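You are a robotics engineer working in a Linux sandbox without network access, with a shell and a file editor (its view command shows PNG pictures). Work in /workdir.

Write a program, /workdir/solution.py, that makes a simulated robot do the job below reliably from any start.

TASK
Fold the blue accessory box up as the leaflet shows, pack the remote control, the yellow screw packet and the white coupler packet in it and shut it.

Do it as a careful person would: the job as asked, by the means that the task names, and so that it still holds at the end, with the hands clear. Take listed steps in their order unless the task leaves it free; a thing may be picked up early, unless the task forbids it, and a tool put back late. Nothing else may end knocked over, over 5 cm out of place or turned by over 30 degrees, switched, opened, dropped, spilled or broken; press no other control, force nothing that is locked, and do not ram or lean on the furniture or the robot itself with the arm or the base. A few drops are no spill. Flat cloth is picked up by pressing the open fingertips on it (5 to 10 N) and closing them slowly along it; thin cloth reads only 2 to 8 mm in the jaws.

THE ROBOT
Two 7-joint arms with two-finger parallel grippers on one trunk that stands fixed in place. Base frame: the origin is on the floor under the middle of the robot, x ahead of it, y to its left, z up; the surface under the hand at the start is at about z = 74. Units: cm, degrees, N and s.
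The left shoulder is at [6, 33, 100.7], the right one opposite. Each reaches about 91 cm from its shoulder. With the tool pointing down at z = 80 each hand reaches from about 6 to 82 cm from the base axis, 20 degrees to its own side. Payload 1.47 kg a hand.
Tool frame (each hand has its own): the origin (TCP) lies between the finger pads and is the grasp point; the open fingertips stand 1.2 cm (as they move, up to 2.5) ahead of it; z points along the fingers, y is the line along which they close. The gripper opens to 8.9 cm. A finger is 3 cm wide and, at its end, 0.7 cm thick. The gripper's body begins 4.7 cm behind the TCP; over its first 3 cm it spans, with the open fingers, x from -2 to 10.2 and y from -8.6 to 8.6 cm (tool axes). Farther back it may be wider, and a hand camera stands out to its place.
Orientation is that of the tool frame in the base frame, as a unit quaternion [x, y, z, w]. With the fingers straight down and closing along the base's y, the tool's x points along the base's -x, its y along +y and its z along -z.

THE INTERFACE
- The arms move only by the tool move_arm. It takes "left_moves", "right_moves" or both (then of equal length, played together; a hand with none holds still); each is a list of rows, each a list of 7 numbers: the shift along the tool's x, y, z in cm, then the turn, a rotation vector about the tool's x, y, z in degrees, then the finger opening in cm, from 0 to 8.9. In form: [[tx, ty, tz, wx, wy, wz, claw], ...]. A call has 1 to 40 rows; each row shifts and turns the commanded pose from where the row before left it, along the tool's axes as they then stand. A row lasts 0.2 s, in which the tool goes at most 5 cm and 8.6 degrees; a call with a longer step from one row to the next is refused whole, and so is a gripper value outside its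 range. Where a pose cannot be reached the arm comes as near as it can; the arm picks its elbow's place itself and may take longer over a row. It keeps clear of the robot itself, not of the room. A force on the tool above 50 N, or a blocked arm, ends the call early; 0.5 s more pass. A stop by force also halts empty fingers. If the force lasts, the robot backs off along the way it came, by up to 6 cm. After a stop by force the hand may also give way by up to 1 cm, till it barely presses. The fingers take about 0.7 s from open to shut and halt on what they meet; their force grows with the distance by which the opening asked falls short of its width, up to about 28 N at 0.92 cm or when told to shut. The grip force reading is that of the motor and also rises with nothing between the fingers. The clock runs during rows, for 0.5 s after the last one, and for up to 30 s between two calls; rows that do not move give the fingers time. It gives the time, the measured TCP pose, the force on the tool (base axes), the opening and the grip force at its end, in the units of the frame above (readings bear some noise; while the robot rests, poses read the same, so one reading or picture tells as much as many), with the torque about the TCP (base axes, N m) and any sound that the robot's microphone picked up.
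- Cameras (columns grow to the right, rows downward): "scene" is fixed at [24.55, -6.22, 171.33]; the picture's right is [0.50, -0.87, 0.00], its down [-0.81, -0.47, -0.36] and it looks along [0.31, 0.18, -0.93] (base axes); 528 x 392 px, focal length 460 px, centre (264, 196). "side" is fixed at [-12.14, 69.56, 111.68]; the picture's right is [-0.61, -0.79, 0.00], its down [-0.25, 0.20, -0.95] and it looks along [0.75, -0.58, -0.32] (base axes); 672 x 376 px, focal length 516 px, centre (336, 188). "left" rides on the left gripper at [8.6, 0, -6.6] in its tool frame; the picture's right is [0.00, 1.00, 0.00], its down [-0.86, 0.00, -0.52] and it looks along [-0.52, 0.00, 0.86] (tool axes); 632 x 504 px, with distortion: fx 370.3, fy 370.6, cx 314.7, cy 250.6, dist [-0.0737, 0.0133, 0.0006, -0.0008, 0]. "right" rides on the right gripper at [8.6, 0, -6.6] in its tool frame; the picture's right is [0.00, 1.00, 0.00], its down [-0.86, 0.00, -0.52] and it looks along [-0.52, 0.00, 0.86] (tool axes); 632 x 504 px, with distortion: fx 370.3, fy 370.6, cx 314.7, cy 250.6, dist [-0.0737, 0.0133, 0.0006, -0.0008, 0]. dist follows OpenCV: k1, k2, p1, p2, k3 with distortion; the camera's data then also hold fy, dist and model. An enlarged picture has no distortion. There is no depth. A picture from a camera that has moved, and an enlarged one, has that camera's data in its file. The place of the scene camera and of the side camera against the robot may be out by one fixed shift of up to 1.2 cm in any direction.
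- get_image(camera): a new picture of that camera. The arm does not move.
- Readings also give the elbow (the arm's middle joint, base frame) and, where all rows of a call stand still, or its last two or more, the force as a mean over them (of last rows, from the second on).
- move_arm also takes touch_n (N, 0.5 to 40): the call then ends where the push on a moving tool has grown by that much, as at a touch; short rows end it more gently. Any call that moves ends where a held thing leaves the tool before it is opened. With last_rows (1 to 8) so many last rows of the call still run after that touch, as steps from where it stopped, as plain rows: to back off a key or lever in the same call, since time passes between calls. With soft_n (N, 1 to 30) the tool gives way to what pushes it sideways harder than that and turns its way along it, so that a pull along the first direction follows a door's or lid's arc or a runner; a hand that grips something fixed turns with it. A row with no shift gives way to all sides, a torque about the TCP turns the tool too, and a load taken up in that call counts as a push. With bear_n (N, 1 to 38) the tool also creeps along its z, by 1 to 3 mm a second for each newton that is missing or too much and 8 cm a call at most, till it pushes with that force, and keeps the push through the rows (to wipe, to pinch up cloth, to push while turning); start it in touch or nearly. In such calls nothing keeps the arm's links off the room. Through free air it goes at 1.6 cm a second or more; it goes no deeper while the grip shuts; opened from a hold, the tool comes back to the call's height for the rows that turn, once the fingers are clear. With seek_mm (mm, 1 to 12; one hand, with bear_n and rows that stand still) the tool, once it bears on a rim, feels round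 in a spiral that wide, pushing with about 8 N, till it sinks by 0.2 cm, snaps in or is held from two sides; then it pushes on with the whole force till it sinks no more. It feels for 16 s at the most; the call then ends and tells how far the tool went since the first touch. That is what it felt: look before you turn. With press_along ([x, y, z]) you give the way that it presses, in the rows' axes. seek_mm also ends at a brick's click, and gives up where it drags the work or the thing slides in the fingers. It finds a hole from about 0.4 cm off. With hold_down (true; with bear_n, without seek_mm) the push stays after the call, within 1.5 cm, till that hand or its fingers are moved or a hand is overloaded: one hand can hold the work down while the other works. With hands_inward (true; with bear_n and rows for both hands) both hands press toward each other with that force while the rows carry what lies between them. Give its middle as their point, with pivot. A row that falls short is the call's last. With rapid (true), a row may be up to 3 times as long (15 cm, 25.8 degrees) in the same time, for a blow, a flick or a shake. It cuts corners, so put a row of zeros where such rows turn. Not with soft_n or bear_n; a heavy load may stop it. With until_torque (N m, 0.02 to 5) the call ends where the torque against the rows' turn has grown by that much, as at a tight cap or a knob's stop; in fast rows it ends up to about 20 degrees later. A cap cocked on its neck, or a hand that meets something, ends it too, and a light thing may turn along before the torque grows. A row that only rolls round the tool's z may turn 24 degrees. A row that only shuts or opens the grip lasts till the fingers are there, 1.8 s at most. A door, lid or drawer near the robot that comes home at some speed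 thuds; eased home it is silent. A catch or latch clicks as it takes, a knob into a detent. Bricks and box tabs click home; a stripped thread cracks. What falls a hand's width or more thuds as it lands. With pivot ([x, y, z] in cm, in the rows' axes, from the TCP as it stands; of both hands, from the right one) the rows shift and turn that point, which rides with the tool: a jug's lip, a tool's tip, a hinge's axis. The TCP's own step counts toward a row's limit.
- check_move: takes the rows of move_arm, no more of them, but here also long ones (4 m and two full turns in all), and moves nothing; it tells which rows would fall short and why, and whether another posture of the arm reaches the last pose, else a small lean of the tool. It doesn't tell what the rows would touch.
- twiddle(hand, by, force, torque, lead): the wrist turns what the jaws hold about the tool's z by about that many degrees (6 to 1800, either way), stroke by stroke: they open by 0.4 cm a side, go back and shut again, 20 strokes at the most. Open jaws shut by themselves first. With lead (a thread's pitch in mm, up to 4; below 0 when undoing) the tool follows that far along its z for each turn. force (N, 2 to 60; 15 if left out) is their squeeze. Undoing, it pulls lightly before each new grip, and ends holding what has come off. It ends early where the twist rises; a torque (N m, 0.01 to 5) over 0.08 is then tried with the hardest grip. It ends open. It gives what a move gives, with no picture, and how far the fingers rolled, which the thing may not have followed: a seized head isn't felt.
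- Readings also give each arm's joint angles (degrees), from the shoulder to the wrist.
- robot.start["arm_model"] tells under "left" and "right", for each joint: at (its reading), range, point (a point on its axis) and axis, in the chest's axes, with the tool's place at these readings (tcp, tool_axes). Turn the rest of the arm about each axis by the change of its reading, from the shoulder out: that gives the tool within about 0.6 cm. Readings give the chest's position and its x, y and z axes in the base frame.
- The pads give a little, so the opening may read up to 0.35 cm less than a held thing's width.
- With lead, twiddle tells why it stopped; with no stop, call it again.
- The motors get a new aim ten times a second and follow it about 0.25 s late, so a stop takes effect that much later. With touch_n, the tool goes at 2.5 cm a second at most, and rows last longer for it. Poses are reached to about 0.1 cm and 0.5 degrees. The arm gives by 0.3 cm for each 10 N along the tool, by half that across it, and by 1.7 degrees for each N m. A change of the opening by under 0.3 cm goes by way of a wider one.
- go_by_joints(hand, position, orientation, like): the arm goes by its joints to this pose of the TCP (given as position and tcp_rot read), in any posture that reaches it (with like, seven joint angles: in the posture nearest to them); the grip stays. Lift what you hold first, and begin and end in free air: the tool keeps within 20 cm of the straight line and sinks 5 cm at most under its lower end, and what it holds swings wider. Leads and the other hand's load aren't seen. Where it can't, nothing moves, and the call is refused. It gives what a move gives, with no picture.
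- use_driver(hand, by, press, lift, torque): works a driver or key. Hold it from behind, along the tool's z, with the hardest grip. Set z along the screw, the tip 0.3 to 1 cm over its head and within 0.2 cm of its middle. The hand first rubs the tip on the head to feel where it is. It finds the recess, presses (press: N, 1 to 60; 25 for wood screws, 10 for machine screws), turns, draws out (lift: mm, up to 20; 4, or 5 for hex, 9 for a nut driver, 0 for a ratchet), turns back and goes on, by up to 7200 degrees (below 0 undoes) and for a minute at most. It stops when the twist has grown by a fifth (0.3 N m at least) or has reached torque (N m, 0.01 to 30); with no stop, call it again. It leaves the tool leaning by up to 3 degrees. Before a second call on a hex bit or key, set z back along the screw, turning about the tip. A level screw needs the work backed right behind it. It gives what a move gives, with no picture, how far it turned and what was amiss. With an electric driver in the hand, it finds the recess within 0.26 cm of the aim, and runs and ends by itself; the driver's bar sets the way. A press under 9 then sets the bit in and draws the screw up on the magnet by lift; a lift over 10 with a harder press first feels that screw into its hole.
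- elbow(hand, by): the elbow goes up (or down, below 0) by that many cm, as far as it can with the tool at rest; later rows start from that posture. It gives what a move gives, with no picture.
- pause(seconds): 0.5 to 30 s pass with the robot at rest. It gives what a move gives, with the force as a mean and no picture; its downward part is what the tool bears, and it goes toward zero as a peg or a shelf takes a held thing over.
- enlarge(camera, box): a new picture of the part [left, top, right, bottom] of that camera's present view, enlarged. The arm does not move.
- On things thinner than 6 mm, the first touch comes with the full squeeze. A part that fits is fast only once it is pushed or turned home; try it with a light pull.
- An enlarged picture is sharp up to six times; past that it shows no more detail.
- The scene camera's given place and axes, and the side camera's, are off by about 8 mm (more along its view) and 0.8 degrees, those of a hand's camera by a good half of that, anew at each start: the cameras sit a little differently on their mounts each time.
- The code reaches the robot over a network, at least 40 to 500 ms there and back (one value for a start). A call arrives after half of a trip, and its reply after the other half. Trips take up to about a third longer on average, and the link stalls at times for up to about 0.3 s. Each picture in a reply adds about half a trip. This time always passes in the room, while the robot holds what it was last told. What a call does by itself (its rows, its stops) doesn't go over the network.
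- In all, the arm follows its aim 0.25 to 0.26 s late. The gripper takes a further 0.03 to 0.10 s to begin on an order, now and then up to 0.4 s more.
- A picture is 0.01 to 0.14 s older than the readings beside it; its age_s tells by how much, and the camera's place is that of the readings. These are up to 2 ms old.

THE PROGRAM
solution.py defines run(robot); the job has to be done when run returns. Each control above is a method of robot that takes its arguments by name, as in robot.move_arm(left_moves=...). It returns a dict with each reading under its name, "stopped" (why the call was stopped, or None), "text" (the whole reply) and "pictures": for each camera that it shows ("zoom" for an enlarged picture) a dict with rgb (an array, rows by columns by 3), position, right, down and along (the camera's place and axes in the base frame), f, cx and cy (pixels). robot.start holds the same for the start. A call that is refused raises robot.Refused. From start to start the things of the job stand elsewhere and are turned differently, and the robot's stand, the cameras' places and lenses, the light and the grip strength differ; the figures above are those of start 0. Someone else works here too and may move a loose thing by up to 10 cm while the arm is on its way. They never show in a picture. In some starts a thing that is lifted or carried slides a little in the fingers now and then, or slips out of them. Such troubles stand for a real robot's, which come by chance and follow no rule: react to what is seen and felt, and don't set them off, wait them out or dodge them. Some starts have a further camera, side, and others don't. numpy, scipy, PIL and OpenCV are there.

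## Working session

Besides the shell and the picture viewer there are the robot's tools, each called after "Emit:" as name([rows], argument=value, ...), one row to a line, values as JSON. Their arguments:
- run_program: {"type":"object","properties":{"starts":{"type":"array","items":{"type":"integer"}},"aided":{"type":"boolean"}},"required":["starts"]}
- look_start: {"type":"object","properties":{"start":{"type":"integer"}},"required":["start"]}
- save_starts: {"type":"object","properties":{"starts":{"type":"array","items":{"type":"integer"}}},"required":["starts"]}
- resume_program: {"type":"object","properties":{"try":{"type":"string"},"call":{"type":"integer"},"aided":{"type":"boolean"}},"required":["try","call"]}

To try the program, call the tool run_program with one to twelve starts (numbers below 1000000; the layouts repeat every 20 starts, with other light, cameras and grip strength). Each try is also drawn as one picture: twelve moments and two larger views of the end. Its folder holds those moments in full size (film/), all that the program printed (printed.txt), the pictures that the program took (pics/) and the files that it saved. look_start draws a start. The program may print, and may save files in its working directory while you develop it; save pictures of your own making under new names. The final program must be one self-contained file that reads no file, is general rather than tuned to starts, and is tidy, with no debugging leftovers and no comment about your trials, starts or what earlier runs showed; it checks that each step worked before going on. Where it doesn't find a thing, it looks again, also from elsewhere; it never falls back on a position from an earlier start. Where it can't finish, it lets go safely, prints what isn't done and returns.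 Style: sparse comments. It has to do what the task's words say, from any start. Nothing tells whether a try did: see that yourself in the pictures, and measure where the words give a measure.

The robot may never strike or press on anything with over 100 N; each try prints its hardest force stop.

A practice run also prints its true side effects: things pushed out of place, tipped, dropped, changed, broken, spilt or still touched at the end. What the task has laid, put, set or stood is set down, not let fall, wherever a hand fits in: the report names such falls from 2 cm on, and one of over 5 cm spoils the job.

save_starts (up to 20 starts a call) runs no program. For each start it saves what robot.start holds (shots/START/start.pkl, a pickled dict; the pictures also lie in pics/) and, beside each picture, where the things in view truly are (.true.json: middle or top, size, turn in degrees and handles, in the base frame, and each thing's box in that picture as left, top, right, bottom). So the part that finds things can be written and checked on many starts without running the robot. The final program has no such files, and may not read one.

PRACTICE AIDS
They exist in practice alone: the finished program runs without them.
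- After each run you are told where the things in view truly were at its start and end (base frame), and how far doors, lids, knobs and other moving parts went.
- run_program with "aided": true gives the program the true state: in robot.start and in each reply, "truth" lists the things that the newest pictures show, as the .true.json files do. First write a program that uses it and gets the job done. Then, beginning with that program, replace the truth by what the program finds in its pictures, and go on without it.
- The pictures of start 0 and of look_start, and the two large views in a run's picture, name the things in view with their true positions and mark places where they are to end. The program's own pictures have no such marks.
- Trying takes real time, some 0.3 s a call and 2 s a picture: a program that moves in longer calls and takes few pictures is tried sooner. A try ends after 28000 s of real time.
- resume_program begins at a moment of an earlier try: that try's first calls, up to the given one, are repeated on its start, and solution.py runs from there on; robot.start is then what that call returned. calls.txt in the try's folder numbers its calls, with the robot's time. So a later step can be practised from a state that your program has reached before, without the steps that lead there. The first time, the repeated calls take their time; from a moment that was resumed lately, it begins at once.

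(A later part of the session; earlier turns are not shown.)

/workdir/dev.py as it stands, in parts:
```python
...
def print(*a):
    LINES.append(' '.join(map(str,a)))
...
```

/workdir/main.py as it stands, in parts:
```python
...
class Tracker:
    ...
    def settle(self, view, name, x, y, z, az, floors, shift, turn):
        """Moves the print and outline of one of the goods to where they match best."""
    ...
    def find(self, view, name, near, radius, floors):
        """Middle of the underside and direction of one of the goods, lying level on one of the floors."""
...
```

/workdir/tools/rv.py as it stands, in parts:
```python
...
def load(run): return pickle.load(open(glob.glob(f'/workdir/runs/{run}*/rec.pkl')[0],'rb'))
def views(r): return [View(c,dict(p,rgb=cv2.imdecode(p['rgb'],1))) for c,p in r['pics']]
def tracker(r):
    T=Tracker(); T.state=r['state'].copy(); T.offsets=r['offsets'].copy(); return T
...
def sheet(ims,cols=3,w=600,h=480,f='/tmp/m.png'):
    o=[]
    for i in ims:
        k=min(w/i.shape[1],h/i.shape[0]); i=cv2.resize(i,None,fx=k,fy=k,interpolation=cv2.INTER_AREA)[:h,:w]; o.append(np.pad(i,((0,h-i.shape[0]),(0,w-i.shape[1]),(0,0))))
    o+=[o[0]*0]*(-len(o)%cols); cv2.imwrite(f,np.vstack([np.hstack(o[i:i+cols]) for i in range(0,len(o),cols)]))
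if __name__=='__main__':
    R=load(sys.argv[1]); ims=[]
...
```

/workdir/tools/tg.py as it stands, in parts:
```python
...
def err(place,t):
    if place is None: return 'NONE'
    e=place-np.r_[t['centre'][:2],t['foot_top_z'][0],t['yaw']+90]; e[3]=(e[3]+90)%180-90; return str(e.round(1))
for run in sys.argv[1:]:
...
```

```bash
cd /workdir; for s in 0 7 9 18 2 14; do echo == $s; sed -n '/ears pinched/,/goods:/p' runs/048_start$s/dbg.txt | grep -v 'nudged\|landed\|goods\|rolled\|side 60\|ear over' | sed 's/l\[[^]]*\] F\[[^]]*\] g[0-9.]* [0-9]*N r\[/r[/' | cut -c1-130; done
```

```text
== 0
[102] ears pinched: r[ 0.4 -9.6  2.4] F[ 0. -1.  0.] g0.32 26N rbe=91 bw=66
[103] drag: r[ 0.3 -8.8  1.9] F[-4. -2. 22.] g0.48 26N rfe=100 fw=91 rbe=100 bw=72
[104] drag: r[ 0.  -8.7  0.6] F[-7. -1. 29.] g0.48 26N fw=92 bw=86
[110] eased: r[-0.  -9.7  1. ] F[ 2. -2.  0.] g0.33 26N rfe=91 rbe=91 fw=90
[115] look: [43.  14.4  0.4] sh[0.6 0.4 0.7] e[0.06 0.29 0.38] fw=87.4/90 bw=86.6/85 row=5.0/0
[127] look: [42.9 14.4  0.4] sh[0.6 0.4 0.7] e[0.12 0.25 0.43] fw=87.1/89 lfe=87.3/83 lbe=81.3/80
[134] roll 120: l[-2.3  7.8  5.4] F[-1. -1.  2.] g4.61 1N lwt=92 liw=30 lfe=90 low=90 lbe=90
[136] squeezed: l[-2.4  9.4  1.5] F[ 0. -2.  2.] g1.03 6N liw=110 lwt=69
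   >> 137 heard: click, click stopped in row 4 (left hand): the held thing left the tool
[138] pressed: l[-2.1  9.3  0.9] F[-6.  0. 24.] g0.97 4N liw=94 lwt=87
[148] roll 120: r[-2.2 -8.   5.3] F[-1. -0.  3.] g4.69 1N rwt=92 riw=40 row=90
[150] squeezed: r[-2.2 -9.2  1.5] F[1. 8. 3.] g2.17 25N riw=94 rwt=77
[151] pressed: r[-2.1 -9.   1.1] F[-1.  7. 10.] g2.02 21N riw=98 rwt=74
[153] relaxed: r[-2.2 -9.6  1.6] F[0. 2. 2.] g2.95 0N riw=102
[154] squeezed: r[-2.3 -9.4  1.5] F[0. 4. 4.] g1.17 8N riw=110 rwt=69
   >> 155 heard: click, click
[155] pressed: r[-2.2 -9.3  1. ] F[-2.  1. 15.] g1.09 6N riw=100 rwt=80
[168] look: [42.6 21.   0.1] sh[0.9] e[0.01 0.2  0.07] bw=85.2/nan
== 7
[102] ears pinched: r[ 0.3 -9.5  2.4] F[-1. -1.  0.] g0.35 25N rbe=91 bw=66
[103] drag: r[ 0.3 -8.7  2.2] F[-3. -3. 21.] g0.46 26N rfe=99 fw=92 rbe=98 bw=68 box[ 0.  -0.   1.2]
[104] drag: r[ 0.2 -8.9  0.3] F[-2. -3. 26.] g0.46 25N bw=86 box[ 0.  -0.   1.2]
[110] eased: r[-0.2 -9.6  0.7] F[ 2. -1. -1.] g0.31 25N rfe=91 fw=90 rbe=91 bw=84
[115] look: [42.5 19.9  0. ] sh[0.5 0.6 0.8] e[-0.1  -0.01  0.05] fw=88.5/90 bw=84.8/84 rbe=73.8/90!
[127] look: [42.5 19.9 -0. ] sh[0.5 0.7 0.9] e[-0.1  -0.05 -0.03] lfe=85.0/84 lbe=82.9/81 rbe=82.4/90
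[128] levelled: r[ 0.1 -9.5  0.7] F[0. 0. 1.] g0.30 24N 
[131] look: [42.5 19.9 -0. ] sh[0.5 0.7 0.9] e[-0.1  -0.03 -0.  ] fw=88.4/88 bw=83.5/83 rbe=82.6/90
[136] levelled: r[ 0.1 -9.4  0.6] F[-1. -2.  6.] g0.31 25N 
[139] look: [42.5 19.9 -0. ] sh[0.6 0.7 0.9] e[-0.1  -0.02 -0.04] fw=89.1/89 bw=83.7/83 rbe=84.8/91
[146] roll 120: l[-2.4  7.9  5.2] F[-0. -3.  2.] g4.69 2N lwt=94 liw=27 low=90 lbe=90
[148] squeezed: l[-2.4  9.5  1.4] F[-0. -0.  2.] g0.91 8N liw=109 lwt=71 fw=91 bw=85
   >> 149 heard: click, click
[149] pressed: l[-2.3  9.5  1.1] F[-5.  2. 16.] g0.91 9N liw=100 lwt=80
[159] roll 120: r[-2.3 -7.9  5.3] F[-0. -0.  3.] g4.67 1N rwt=97 riw=28 row=90
[161] squeezed: r[-2.4 -9.5  1.4] F[0. 3. 2.] g0.96 4N riw=104 rwt=76
   >> 162 heard: click, click
[162] pressed: r[-2.4 -9.4  1.1] F[-3.  1. 10.] g0.99 5N riw=100 rwt=80
[175] look: [42.5 24.9 -0. ] sh[0.9] e[-0.09  0.13 -0.02] bw=85.7/86
== 9
[106] ears pinched: r[ 0.6 -9.5  2.3] F[-0. -1.  0.] g0.31 26N rbe=91 bw=67
[107] drag: r[ 0.3 -9.   1.2] F[-4. -2. 20.] g0.38 26N rfe=97 fw=91 rbe=98 bw=78
[108] drag: r[ 0.3 -9.   0.3] F[-5. -5. 29.] g0.38 26N bw=87 box[-0.1 -0.1  1.5]
[114] eased: r[ 0.  -9.7  0.6] F[ 3. -2.  1.] g0.30 25N rbe=91 fw=89 rfe=91 bw=86
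[119] look: [45.  14.  -0.4] sh[0.6 0.6 0.9] e[ 0.06  0.03 -0.44] fw=88.2/89 bw=86.0/85 rbe=81.0/90!
[131] look: [45.  14.1 -0.7] sh[0.6 0.7 0.9] e[0.09 0.07 0.29] lfe=82.9/82 lbe=86.3/nan rbe=81.3/90
[132] levelled: r[ 0.1 -9.5  0.6] F[ 0. -0.  1.] g0.30 25N 
[135] look: [44.9 14.1 -0.8] sh[0.6 0.7 0.9] e[0.03 0.05 0.24] fw=87.8/88 bw=84.0/84 rbe=81.7/90
[140] levelled: r[ 0.3 -9.5  0.5] F[-1.  0.  5.] g0.30 25N bw=85 fw=89 box[-0.  -0.   0.8]
[143] look: [45.  14.2 -0.5] sh[0.6 0.6 0.9] e[ 0.07  0.08 -0.52] fw=89.6/89 bw=84.6/85 rbe=79.4/90!
[150] roll 120: l[-2.2  7.8  5.4] F[-1. -3.  2.] g4.69 1N lwt=99 liw=21 lfe=90 low=90 lbe=90
[152] squeezed: l[-2.3  9.5  1.5] F[ 1. -3.  1.] g0.94 3N liw=102 lwt=78
   >> 153 heard: click, click stopped in row 5 (left hand): the held thing left the tool
[154] pressed: l[-2.2  9.5  1. ] F[-5.  0. 14.] g0.94 2N liw=97 lwt=83
[164] roll 120: r[-2.3 -7.9  5.4] F[-0.  1.  2.] g4.65 1N rwt=99 riw=26 row=90
   >> 166 heard: click, click stopped in row 9 (right hand): the held thing left the tool
[167] squeezed: r[-2.3 -9.5  1.4] F[-1.  2.  1.] g1.00 4N riw=98 rwt=83
[180] look: [44.7 14.6  0.8] sh[0.7] e[ 0.    0.22 -0.23] bw=86.5/nan
== 18
[121] ears pinched: r[ 0.7 -9.5  2.6] F[-0. -1.  1.] g0.31 25N rfe=90 rbe=90 bw=66
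[122] drag: r[ 0.7 -8.7  2.4] F[-4. -2. 23.] g0.39 26N fw=91 rfe=99 rbe=99 bw=68
[123] drag: r[ 0.5 -8.6  1.6] F[-6. -1. 30.] g0.43 26N bw=76 box[ 0.1 -0.   1.3]
[124] drag: r[ 0.4 -8.7  0.3] F[-6. -3. 35.] g0.43 26N bw=89 box[ 0.1 -0.   1.3]
[130] eased: r[ 0.1 -9.6  0.6] F[ 2. -2. -0.] g0.32 25N fw=89 rbe=91 rfe=91 bw=88
[135] look: [42.5 14.1 -0.7] sh[0.5 0.5 0.8] e[-0.11  0.06 -0.66] fw=88.7/89 bw=88.3/87 rbe=74.5/90!
[147] look: [42.5 14.  -0.9] sh[0.5 0.6 0.8] e[-0.1  -0.1  -0.92] lfe=83.4/83 lbe=84.8/nan
[154] roll 120: l[-2.4  7.8  5.4] F[ 1. -2.  1.] g4.66 1N lwt=99 liw=20 lfe=90 low=90 lbe=90 box[-0.1  0.1  0.9]
   >> 155 stopped in row 5 (left hand): the held thing left the tool
[157] squeezed: l[-2.1  9.5  1.6] F[ 1. -1.  5.] g1.09 8N liw=110 lwt=69
   >> 158 heard: click, click stopped in row 4 (left hand): the held thing left the tool
[159] pressed: l[-2.2  9.5  1. ] F[-7.  2. 19.] g0.97 3N liw=94 lwt=87
[169] roll 120: r[-2.3 -7.8  5.6] F[1. 1. 3.] g4.66 1N rwt=99 riw=26 row=90
[171] squeezed: r[-2.4 -9.3  1.7] F[-0. -1.  2.] g0.90 18N riw=105 rwt=75
[172] pressed: r[-2.4 -9.   1.2] F[-1. -1.  8.] g0.97 18N 
[174] relaxed: r[-2.4 -9.3  2. ] F[ 0.  0. -0.] g2.98 0N riw=100 rwt=79
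   >> 175 heard: click, click stopped in row 9 (right hand): the held thing left the tool
[176] squeezed: r[-2.3 -9.3  1.5] F[-1.  4.  2.] g0.97 2N rwt=82
[189] look: [42.1 25.1  0.2] sh[0.8] e[-0.16 -0.05 -0.84] bw=84.8/nan liw=97.0/91
== 2
[125] ears pinched: r[ 0.6 -9.6  2.2] F[-0. -0. -0.] g0.31 21N rbe=90 bw=67 box[-0.  -0.1 -0.7]
[126] drag: r[ 0.3 -9.2  0.8] F[-4. -3. 18.] g0.36 21N rbe=93 rfe=93 fw=92 bw=82 box[-0.2 -0.   1.3]
[127] drag: r[ 0.3 -9.2  0.3] F[-5. -7. 31.] g0.36 21N bw=88 box[-0.2 -0.   1.3]
[133] eased: r[ 0.  -9.6  0.6] F[ 2.  0. -0.] g0.33 21N fw=90 rfe=90 bw=86 box[-0.2 -0.1 -0.7]
[138] look: [42.6 14.1 -0.2] sh[0.4 0.5 0.8] e[ 0.07  0.05 -0.15] fw=88.5/89 bw=86.1/86 rfe=96.7/90
[150] look: [42.6 14.  -0.3] sh[0.5 0.6 0.8] e[0.07 0.01 0.73] lfe=81.7/81 lbe=83.3/nan rfe=96.8/90
[155] levelled: r[ 0.3 -9.4  0.5] F[-0. -0.  6.] g0.30 21N bw=85 fw=89 box[-0.1  0.1 -0.7]
[158] look: [42.6 14.  -0.2] sh[0.5 0.6 0.8] e[ 0.06 -0.08  0.79] fw=89.7/89 bw=84.7/85 rfe=97.5/90
[165] roll 120: l[-2.1  7.8  5.3] F[ 0. -2.  2.] g4.64 2N lwt=98 liw=23 low=88 lbe=89
[167] squeezed: l[-2.   9.5  1.6] F[ 1. -1.  4.] g0.92 15N liw=111 lwt=70
   >> 168 heard: click, click stopped in row 8 (left hand): the held thing left the tool
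[169] pressed: l[-2.   9.5  0.9] F[-8.  5. 26.] g0.96 3N liw=89 lwt=92
[179] roll 120: r[-2.4 -7.7  5.4] F[0. 1. 2.] g4.68 1N rwt=99 riw=25 row=90
   >> 181 heard: click, click stopped in row 9 (right hand): the held thing left the tool
[182] squeezed: r[-2.4 -9.4  1.5] F[-2.  4.  1.] g0.96 3N riw=99 rwt=81
[195] look: [42.2 14.5  1.7] sh[0.9] e[ 0.06  0.06 -0.3 ] bw=87.0/nan lwt=83.0/91 liw=97.0/88
== 14
[102] ears pinched: r[ 0.5 -9.4  2.5] F[ 1. -2.  0.] g0.33 20N rbe=92 bw=67
[103] drag: r[ 0.2 -8.6  1.7] F[-3. -1. 20.] g0.46 22N rfe=100 fw=91 rbe=101 bw=76
[104] drag: r[-0.  -8.5  0.3] F[-6. -1. 28.] g0.53 21N bw=90
[110] eased: r[-0.2 -9.5  0.6] F[ 2. -2. -0.] g0.34 20N rbe=91 rfe=91 fw=89 bw=89
[115] look: [42.6 14.3 -0.4] sh[0.5 0.5 0.7] e[ 0.01 -0.03  0.64] fw=87.9/89 bw=89.4/89 rfe=95.7/90
[127] look: [42.6 14.2 -0.4] sh[0.5 0.6 0.8] e[ 0.03 -0.08  0.6 ] lfe=84.1/84 lbe=84.5/nan rfe=95.7/90
[134] roll 120: l[-2.1  7.9  5.4] F[-0.  0.  3.] g4.66 1N lwt=99 liw=22 lfe=90 low=90 lbe=90
   >> 135 stopped in row 6 (left hand): the held thing left the tool
   >> 136 stopped in row 5 (left hand): the held thing left the tool
[138] squeezed: l[-2.1  9.3  1.6] F[ 0. -3.  7.] g1.74 16N liw=99 lwt=74 fw=86 bw=86 box[-0.   0.1 -0.6]
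   >> 139 heard: click, click
[139] pressed: l[-2.1  9.4  1.1] F[-4.  1. 16.] g0.97 7N lwt=81 box[-0.  -0.1 -0.6]
[149] roll 120: r[-2.1 -7.9  5.5] F[-0. -1.  3.] g4.67 1N rwt=99 riw=24 row=90
[151] squeezed: r[-2.2 -9.3  1.5] F[-0.  2.  3.] g0.96 18N riw=106 rwt=74
[152] pressed: r[-2.2 -9.2  1.2] F[-2.  1. 12.] g0.96 18N 
[154] relaxed: r[-2.3 -9.4  1.7] F[ 0.  0. -0.] g2.94 0N riw=101 rwt=79
   >> 155 heard: click, click
[155] squeezed: r[-2.2 -9.3  1.4] F[0. 1. 1.] g0.99 4N rwt=82
[168] look: [42.5 14.4  0.1] sh[0.9] e[0.04 0.11 0.08] bw=86.0/nan
```

```bash
cd /workdir; for s in 9 18 2 14; do echo == $s; awk '/goods:/{c++} c>=2' runs/048_start$s/dbg.txt | grep -v 'landed\|gripped\|down: r\[0\|pinched' | cut -c1-150 | head -48; done
```

```text
== 9
[181] goods: yel e[0.  0.2 0.  0.5] whi e[-0.   0.2  0.   0.5] rem e[-0.1  0.3  0.  -0.5]
[183] found: yel e[ 0.   0.2  0.  -0.5]
[190] look: [44.7 14.6  0.8] sh[0.7 0.6] e[-0.    0.24 -0.2 ]
[190] held: yel [-0.74  2.58  9.52] az3 e[-0.3  0.2 -0.4  2.8]
[196] stowed: yel [0.67 5.32 0.3 ] az-2 e[-0.   0.2  0.   0.5]
[198] found: whi e[ 0.   0.1  0.  -0.5]
   >> 202 heard: thud stopped in row 13 (right hand): the held thing left the tool
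[204] stowed: whi NONE[ 74.  -19.7  75.   68. ]
[207] goods: whi e[ 0.   0.2  0.  -0.5]
[209] found: whi e[0.  0.1 0.  0.5]
[215] found: whi e[0.  0.2 0.  0.5]
[217] found: whi e[0.  0.2 0.  0.5]
[224] look: [44.6 14.9  0.7] sh[0.6 0.6] e[ 0.01  0.16 -0.32]
[224] held: whi [-0.26 -2.63  9.52] az1 e[-0.   0.1  0.1  0.7]
[226] down: r[ 0.5 -2.3  1.3] F[0. 0. 1.] g4.13 22N 
[230] stowed: whi [ 0.34 -5.14  0.3 ] az1 e[-0.1  0.2  0.   0.5]
[232] found: rem e[ 0.   0.3  0.  -0.5]
[239] look: [44.5 14.5  1.2] sh[0.7 0.6] e[0.05 0.23 0.18]
[239] held: rem [2.73 0.33 8.37] az-1 e[ 2.9  0.2 -0.8 -0.8]
[241] down: r[-2.6 -0.1  8.6] F[-1. -0.  0.] g3.99 25N 
[244] look: [44.5 14.5  1.2] sh[0.7 0.6] e[0.04 0.23 0.2 ]
[244] held: rem [2.46 0.21 8.37] az1 e[ 2.8  0.3 -1.   0.2] tilt1
[246] down: r[-2.3  0.   8.5] F[-1.  0.  1.] g3.99 25N 
[249] look: [44.5 14.5  1.2] sh[0.7 0.6] e[0.05 0.24 0.19]
[249] held: rem [2.45 0.39 8.37] az1 e[ 2.8  0.4 -0.9  0.2] tilt1
[251] down: r[-2.2 -0.   8.6] F[-0.  1.  0.] g3.99 26N 
[254] stowed: rem [ 0.08 -5.67  0.3 ] az180 e[ 1.6 -5.9  0.   0.5] FIXED tilt42
[257] look: [44.5 14.5  1.2] sh[0.7] e[0.04 0.22 0.2 ]
[260] look: [44.5 14.5  1.3] sh[0.6 0.6] e[0.05 0.22 0.31]
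[267] flap held: r[ 7.8 -4.5 23.5] F[ 0. -0.  0.] g0.25 24N 
[273] wing over: r[ 6.6 -5.3 14.5] F[-1. -1.  0.] g1.36 1N rlw=166 l=-5 tf=56 box[-0.  -0.1  0.7]
[283] look: [44.5 14.6  1.1] sh[0.3 0.6 0.4] e[-0.03  0.25  0.09] tf=55.9/56 rlw=55.4/90!
[288] look: [44.5 14.7  1.1] sh[0.6 0.8] e[0.02 0.26 0.09]
[296] wing over: l[ 6.   5.2 14.5] F[-0.  0.  1.] g1.46 1N llw=162 box[ 0.1 -0.5 -1.1]
[306] look: [44.5 14.5  0.9] sh[0.7 0.6 0. ] e[-0.03  0.13 -0.14] tf=55.7/55 llw=88.1/87
[309] backed: l[7.8 7.  5.7] F[-0. -0. -1.] g0.02 
[312] lid: r[-1.1 -1.9 12.1] F[0. 2. 3.] g5.61 4N tf=119 l=39 bw=91
[313] lid: r[-1.5 -1.8 10.5] F[-1.  0.  4.] g5.84 4N l=49
[314] lid: r[-1.6 -1.9  9.7] F[1. 1. 2.] g5.96 4N l=55
[315] lid: r[-2.6 -1.9  8.9] F[2. 1. 2.] g5.69 4N l=64 box[-0.7 -0.2  0.1]
[316] lid down: r[-5.4 -1.8  6.7] F[-0. -3. 10.] g7.14 5N tf=96 l=84 box[-1.9 -0.2 -0.9]
[325] look: [42.5 14.4 -0.4] sh[0.2 0.4 0.2] e[-0.06  0.12 -0.42] fw=92.1/90 l=83.5/84 tf=92.9/96
[327] lid felt: r[-3.7 -0.1  8.7] F[ 0.  0. -0.] g0.00 
[330] lid pressed: r[-3.6  0.1  8.6] F[ -3. -11.  29.] g0.00 
[332] lid felt: r[-3.9  0.1  8.7] F[1. 0. 0.] g0.00 
[334] lid pressed: r[-4.1  0.1  8.6] F[-3. -8. 26.] g0.00 
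[336] lid felt: r[-4.  -0.1  8.7] F[-0.  0.  1.] g0.00 
[342] lid pressed: r[-3.5  0.2  8.5] F[ -4. -11.  27.] g0.00 
== 18
[190] goods: yel e[-0.3 -0.1  0.  -0.5] whi e[-0.4 -0.1  0.  -0.5] rem e[-0.2 -0.1  0.  -0.5]
[192] found: yel e[-0.2 -0.   0.  -0.5]
   >> 196 heard: thud stopped in row 17 (right hand): the held thing left the tool
[198] stowed: yel NONE[42.3 -1.7 74.  -4. ]
[201] goods: yel e[-0.4  0.1  1.   0.5]
[203] found: yel e[-0.2 -0.1  0.   0.5]
[209] found: yel e[-0.1 -0.1  0.  -0.5]
[211] found: yel e[-0.2 -0.   0.  -0.5]
[218] look: [42.2 25.2  0.2] sh[0.6 0.5] e[-0.15 -0.02 -0.85] liw=97.0/91
[218] held: yel [-0.16  2.17  9.52] az359 e[-0.2 -0.1 -0.1 -0.8]
[224] stowed: yel [0.48 5.   0.3 ] az-4 e[-0.1 -0.1  0.  -0.5]
[226] found: whi e[-0.2 -0.1  0.  -1.5]
[233] look: [42.1 25.4 -0.1] sh[0.6 0.6] e[-0.15 -0.08 -0.09]
[233] held: whi [-0.24 -2.85  9.52] az-1 e[-0.2 -0.   0.  -1.1]
[235] down: r[ 0.4 -2.4  1.5] F[0. 1. 1.] g4.10 27N  box[ 0.1 -0.   1.1]
[239] stowed: whi [ 0.41 -5.67  0.3 ] az2 e[-0.2 -0.   0.  -0.5]
[241] found: rem NONE[64.5  3.2 75.   6. ]
[244] goods: rem e[-0.2 -0.1  0.  -0.5]
[246] found: rem NONE[64.5  3.2 75.   6. ]
[249] goods: rem e[-0.2 -0.1  0.  -0.5]
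[251] found: rem e[-0.1 -0.1  0.  -0.5]
[258] look: [42.  25.2  0.2] sh[0.7 0.5] e[-0.11 -0.05 -0.76] liw=97.0/91
[258] held: rem [-0.09  0.27  9.17] az-1 e[-0.1 -0.2  0.1 -0.8]
[263] stowed: rem [ 0.2 -0.   0.3] az0 e[-0.1 -0.   0.  -0.5]
[266] look: [42.  25.1  0.3] sh[0.8] e[-0.11 -0.09 -0.74] liw=97.0/91
[269] look: [42.  25.2  0.2] sh[0.7 0.4] e[-0.11 -0.04 -0.75] liw=97.0/91
[280] flap held: r[ 8.7 -4.6 23.5] F[-0. -0.  0.] g0.30 25N fw=90 box[0. 0. 1.]
[286] wing over: r[ 7.2 -5.2 14.4] F[-1. -1. -1.] g1.44 1N rlw=166 l=-4 tf=56 box[0.  0.1 1. ]
[296] look: [41.7 15.  -2. ] sh[0.6 0.6 0.7] e[-0.16  0.01 -0.02] tf=56.5/56 rlw=90.6/90
[301] look: [41.8 15.1 -2.2] sh[0.5 0.8] e[-0.1   0.09 -0.23]
[309] wing over: l[ 6.4  5.2 14.5] F[-1.  1. -0.] g1.39 1N llw=164 box[ 0.  -0.2 -0.8]
[319] look: [41.6 14.9 -2.9] sh[0.5 0.7 0. ] e[-0.09 -0.11 -0.88] tf=55.6/56 llw=90.0/90 liw=97.0/91
[322] backed: l[7.9 7.  5.6] F[ 0. -0. -0.] g0.02  box[0.1 0.1 0.9]
[325] lid: r[-2.2 -1.4 13.6] F[-17. -10.  26.] g6.58 20N tf=25 l=56 box[-0.1  0.7  0.9]
[326] lid: r[-3.3 -1.4 11.2] F[-24. -10.  19.] g6.76 20N tf=9 l=75 box[0.1 0.9 2.9]
   >> 327 stopped in row 2 (right hand): the held thing left the tool
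[328] lid: r[-1.7 -2.   9.3] F[-3. -2.  3.] g5.80 1N tf=-58 l=87 bw=87 box[1.9 0.7 7.9]
[329] lid: r[-2.6 -2.   8.6] F[-3. -2.  2.] g5.49 1N tf=-48 box[1.8 0.8 7.9]
[330] lid down: r[-5.2 -2.   6.1] F[-1. -2.  6.] g7.11 2N tf=-12 l=92 box[1.6 0.9 7.9]
[339] look: [42.9 15.7  3.9] sh[0.6 0.4 0.9] e[-0.22  0.   -0.14] l=41.0/55! tf=66.6/-7!
[344] look: [43.1 15.5  3.8] sh[0.4 0.5] e[-0.04 -0.18 -0.18] l=60.8/72! liw=97.0/91
[349] look: [44.  15.9  2.9] sh[0.6] e[-0.19  0.   -0.15] fw=90.7/90 l=64.5/57 liw=97.0/91
[352] look: [44.2 15.7  2.8] sh[0.5 0.8] e[-0.01 -0.19 -0.19] liw=97.0/91
[357] look: [45.3 16.1  1.2] sh[0.7] e[-0.23 -0.02 -0.82] fw=84.3/90! liw=97.0/91
[360] look: [45.5 15.9  1.3] sh[0.4 0.6] e[ 0.01 -0.2  -0.7 ] l=64.8/73 liw=97.0/91
[365] look: [46.5 16.1  0. ] sh[0.7] e[-0.22 -0.01 -0.96] fw=83.5/90! lwt=83.0/88 liw=97.0/91
[368] look: [46.8 15.9 -0. ] sh[0.4 0.6] e[-0.05 -0.18 -0.01] l=65.6/74 lwt=83.0/88 liw=97.0/91
   >> 371 stopped in row 3 (left hand): the held thing left the tool
== 2
[196] goods: yel e[0.1 0.2 0.  0.5] whi e[0.2 0.2 0.  0.5] rem e[ 0.1  0.2  0.  -0.5]
[198] found: yel e[0.  0.1 0.  1.5]
[205] look: [42.2 14.5  1.7] sh[0.7 0.4] e[ 0.06  0.09 -0.32] lwt=83.0/91 liw=97.0/88
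[205] held: yel [-0.34  2.55  9.52] az361 e[-0.1  0.2 -0.1  1.7]
[211] stowed: yel [0.57 5.79 0.3 ] az353 e[0.1 0.1 0.  0.5]
[213] found: whi e[0.1 0.2 0.  1.5]
[220] look: [42.1 14.7  1.6] sh[0.6 0.6] e[0.08 0.09 0.58] lwt=83.0/91
[220] held: whi [-0.28 -2.61  9.52] az361 e[-0.1  0.2 -0.3  0.6]
[222] down: r[ 0.3 -2.3  1. ] F[1. 0. 1.] g4.17 19N 
[226] stowed: whi [ 0.65 -5.62  0.3 ] az1 e[ 0.1  0.1  0.  -0.5]
[228] found: rem NONE[ 67.9 -13.1  75.   -5. ]
[231] goods: rem e[ 0.1  0.2  0.  -0.5]
[233] found: rem NONE[ 67.9 -13.1  75.   -5. ]
[236] goods: rem e[ 0.1  0.2  0.  -0.5]
[238] found: rem NONE[ 67.9 -13.1  75.   -5. ]
[241] goods: rem e[ 0.1  0.2  0.  -0.5]
[243] found: rem NONE[ 67.9 -13.1  75.   -5. ]
[246] goods: rem e[ 0.1  0.2  0.  -0.5]
[248] found: rem NONE[ 67.9 -13.1  75.   -5. ]
[251] goods: rem e[ 0.1  0.2  0.  -0.5]
[253] found: rem NONE[ 67.9 -13.1  75.   -5. ]
[256] goods: rem e[ 0.1  0.2  0.  -0.5]
[258] found: rem NONE[ 67.9 -13.1  75.   -5. ]
[261] goods: rem e[ 0.1  0.2  0.  -0.5]
[263] found: rem NONE[ 67.9 -13.1  75.   -5. ]
GIVEUP the remote control could not be picked up
t 569.2 real 1046
== 14
[169] goods: yel e[0.1 0.2 0.  0.5] whi e[0.1 0.2 0.  0.5] rem e[0.1 0.2 0.  0.5]
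[171] found: yel e[ 0.1  0.   0.  -0.5]
[178] look: [42.6 14.4 -0. ] sh[0.7 0.7] e[ 0.06  0.13 -0.02]
[178] held: yel [-0.38  2.38  9.52] az1 e[-0.   0.  -0.1 -0. ]
[184] stowed: yel [0.33 5.27 0.3 ] az-2 e[ 0.1 -0.   0.  -0.5]
[186] found: whi e[0.  0.1 0.  0.5]
[193] look: [42.5 14.8 -0.4] sh[0.7 0.8] e[ 0.09  0.14 -0.42]
[193] held: whi [-0.65 -2.41  9.52] az1 e[ 0.   0.2 -0.1  0.6]
[195] down: r[ 0.9 -2.3  1.3] F[ 0.  1. -0.] g4.16 20N 
[199] stowed: whi [ 0.97 -5.66  0.3 ] az10 e[ 0.   0.3  0.  -0.5]
[201] found: rem NONE[ 65.6 -12.7  75.   -2. ]
[204] goods: rem e[0.1 0.2 0.  0.5]
[206] found: rem NONE[ 65.6 -12.7  75.   -2. ]
[209] goods: rem e[0.1 0.2 0.  0.5]
[211] found: rem NONE[ 65.6 -12.7  75.   -2. ]
[214] goods: rem e[0.1 0.2 0.  0.5]
[216] found: rem NONE[ 65.6 -12.7  75.   -2. ]
[219] goods: rem e[0.1 0.2 0.  0.5]
[221] found: rem NONE[ 65.6 -12.7  75.   -2. ]
[224] goods: rem e[0.1 0.2 0.  0.5]
[226] found: rem NONE[ 65.6 -12.7  75.   -2. ]
[229] goods: rem e[0.1 0.2 0.  0.5]
[231] found: rem NONE[ 65.6 -12.7  75.   -2. ]
[234] goods: rem e[0.1 0.2 0.  0.5]
[236] found: rem NONE[ 65.6 -12.7  75.   -2. ]
GIVEUP the remote control could not be picked up
t 608.9 real 1066
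```

```bash
cd /workdir; cat > /tmp/t2.py <<'E'
import sys; sys.path.insert(0,'/workdir/tools'); from rv import *
ims=[]
for run,n,tag in(('048_start2',228,'found'),('048_start14',201,'found'),('048_start18',241,'found'),('048_start9',232,'found'),('048_start9',239,'held'),('048_start9',254,'stowed')):
    r=[r for r in load(run) if r['n']==n and r['tag']==tag][0]
    if not r['pics']: r=[r for r in load(run) if r['n']==n][0]; v=views(r)[0]
    else: v=views(r)[-1]
    ims.append(np.uint8(v.rgb[...,::-1]).copy())
sheet(ims,3,500,400)
E
python /tmp/t2.py
```

```text
(no output)
```

View /tmp/m.png

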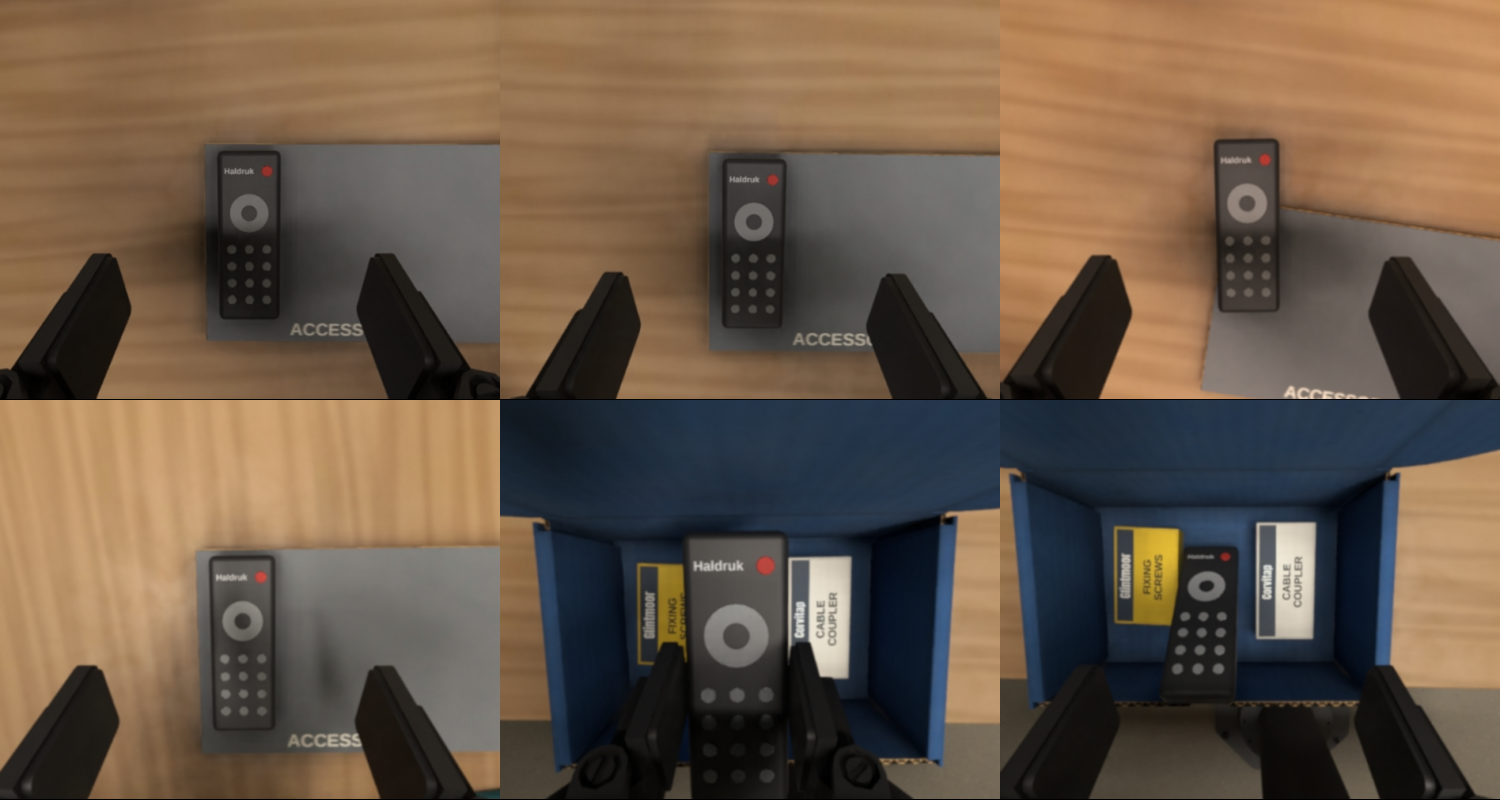

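```bash
cd /workdir; cat tools/tg.py; cat > tools/tg2.py <<'E'
# goods finder on all recorded pictures; prints scores of true hits / misses
import sys; sys.path.insert(0,'/workdir/tools'); from rv import *
import multiprocessing as mp
def cases():
    for f in sorted(glob.glob('/workdir/runs/0*/rec.pkl')):
        run=f.split('/')[-2]
        if int(run[:3])<int(os.environ.get('FROM',44)): continue
        R=pickle.load(open(f,'rb')); seen=set()
        for i,r in enumerate(R):
            if r['tag'] in('goods','found','held','stowed'):
                pics=r['pics'] or R[i-1]['pics'][:1]; T=r['truth']
                for name in (r['extra'] or GOODS) if r['tag']=='goods' else [r['extra'][0]]:
                    if name in T:
                        k=(r['tag'],name,tuple(T[name]['centre']))
                        if k not in seen: seen.add(k); yield run,dict(r,pics=pics[-1:]),name
def one(c):
    run,r,name=c; T=tracker(r); v=views(r)[0]; t=r['truth'][name]; g=np.r_[t['centre'][:2],t['foot_top_z'][0],t['yaw']+90]; tag=r['tag']; t0=time.time()
    if tag=='held':
        s0=r['extra'][2]; u=rot(Z,T.state[2])[:,0]; s0=s0+3*u; az=r['extra'][1][3]; az=T.state[2]+180*round((az-T.state[2])/180)
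        F=sorted([T.settle(v,name,*(s0+du*u),az,s0[2]+np.array([-0.8,0]),0.6,3) for du in np.arange(-3,3.1,1.2)])[::-1]
        p=np.array(F[0][1:]); q=[F[0][0],max([f[0] for f in F if np.hypot(f[1]-p[0],f[2]-p[1])>0.8]+[0])]
    else:
        p=T.find(v,name,*{'goods':((62,-6),36,[75]),'found':(g[:2]+1,13,[75,74]),'stowed':(T.state[:2],9,[74.3,75.9])}[tag]); q=T.quality
    e=None
    if p is not None: e=p-g; e[3]=(e[3]+90)%180-90
    # a search for the thing where it is not
    return run,r['n'],tag,name[:3],e,np.array(q),t['tilt'],time.time()-t0
if __name__=='__main__':
    O=mp.Pool(2).map(one,list(cases())); S={}
    for run,n,tag,name,e,q,tilt,dt in O:
        bad=e is None or abs(e[:2]).max()>0.55 or abs(e[3])>5
        if bad: print('BAD',run,n,tag,name,e,q,tilt)
        else: S.setdefault((tag,name),[]).append([*q,np.hypot(*e[:2]),dt])
    for k,a in sorted(S.items()): a=np.array(a); print(k,len(a),'min %.2f med %.2f second max %.2f err max %.2f t %.1f'%(a[:,0].min(),np.median(a[:,0]),a[:,1].max(),a[:,2].max(),a[:,3].mean()))
E
export OMP_NUM_THREADS=1 OPENBLAS_NUM_THREADS=1; python tools/tg2.py
```

```text
# offline test of the goods finder on recorded pictures
import sys; sys.path.insert(0,'/workdir/tools')
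from rv import *
def err(place,t):
    if place is None: return 'NONE'
    e=place-np.r_[t['centre'][:2],t['foot_top_z'][0],t['yaw']+90]; e[3]=(e[3]+90)%180-90; return str(e.round(1))
for run in sys.argv[1:]:
    if run=='shots':
        for i in range(20):
            S=pickle.load(open(f'/workdir/shots/{i}/start.pkl','rb')); v=View('scene',S['pictures']['scene']); T=Tracker()
            tr=json.load(open(glob.glob(f'/workdir/shots/{i}/pics/*scene.true.json')[0])); tr={t['name']:t for t in (tr if isinstance(tr,list) else tr['things'])}
            print(i,*[f"{n[:3]} {err(T.find(v,n,[66,-9],30,[75]),tr[n]) if n in tr else ('absent',T.find(v,n,[66,-9],30,[75]) is None)} q{np.round(T.quality,1)}" for n in GOODS])
        continue
    for r in load(run):
        if r['tag'] not in('goods','found','held','stowed'): prev=r; continue
        T=tracker(r)
        if not r['pics']: r['pics']=prev['pics'][:1]
        v=views(r)[-1]; o=f"{run} {r['n']} {r['tag']}"; t0=time.time()
        for n in (GOODS if r['tag']=='goods' else [r['extra'][0]]):
            t=r['truth'].get(n)
            if not t: continue
            a={'goods':([66,-9],35,[75]),'found':(np.array(t['centre'])+[1,1,0],12,[75,74]),'stowed':(T.state,9,[74.3])}.get(r['tag']) or (r['extra'][2],2.5,[r['extra'][2][2]-.3])
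            o+=f" {n[:3]} {err(T.find(v,n,*a),t)} q{np.round(T.quality,1)}"
        print(o,'%.1fs'%(time.time()-t0))
        prev=r
BAD 044_start5 181 held rem [ 2.63 -0.05 -0.63 -1.07] [1.31 1.13] 0
BAD 047_start0 172 stowed yel None [0.97 0.92] 0
BAD 048_start14 201 found rem None [0.89 0.84] 0
BAD 048_start18 198 stowed yel None [0.89 0.81] 0
BAD 048_start2 228 found rem None [0.85 0.83] 0
BAD 048_start9 204 stowed whi None [0.88 0.83] 0
BAD 048_start9 232 found rem None [0.84 0.75] 0
BAD 048_start9 239 held rem [ 2.86  0.22 -0.83 -0.82] [1.17 1.03] 0
BAD 048_start9 244 held rem [ 2.8   0.29 -1.03  0.2 ] [1.2 0.9] 1
BAD 048_start9 249 held rem [ 2.79  0.39 -0.93  0.19] [1.19 0.9 ] 1
BAD 048_start9 254 stowed rem [ 1.65 -5.92  0.    0.5 ] [1.46 1.33] 42
('found', 'rem') 5 min 1.58 med 1.74 second max 1.00 err max 0.28 t 0.4
('found', 'whi') 11 min 1.68 med 1.86 second max 1.60 err max 0.21 t 0.4
('found', 'yel') 11 min 1.50 med 1.75 second max 1.71 err max 0.21 t 0.4
('goods', 'rem') 22 min 1.94 med 2.05 second max 1.31 err max 0.30 t 0.9
('goods', 'whi') 23 min 2.08 med 2.15 second max 1.83 err max 0.48 t 0.9
('goods', 'yel') 25 min 1.85 med 2.08 second max 2.08 err max 0.45 t 0.9
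('held', 'rem') 4 min 1.17 med 1.26 second max 1.24 err max 0.26 t 0.2
('held', 'whi') 8 min 1.01 med 1.16 second max 1.11 err max 0.35 t 0.2
('held', 'yel') 8 min 0.86 med 1.21 second max 1.09 err max 0.35 t 0.2
('stowed', 'rem') 5 min 1.99 med 2.04 second max 1.79 err max 0.24 t 0.4
('stowed', 'whi') 8 min 1.86 med 1.95 second max 1.56 err max 0.27 t 0.4
('stowed', 'yel') 8 min 1.89 med 1.99 second max 1.60 err max 0.17 t 0.4
```

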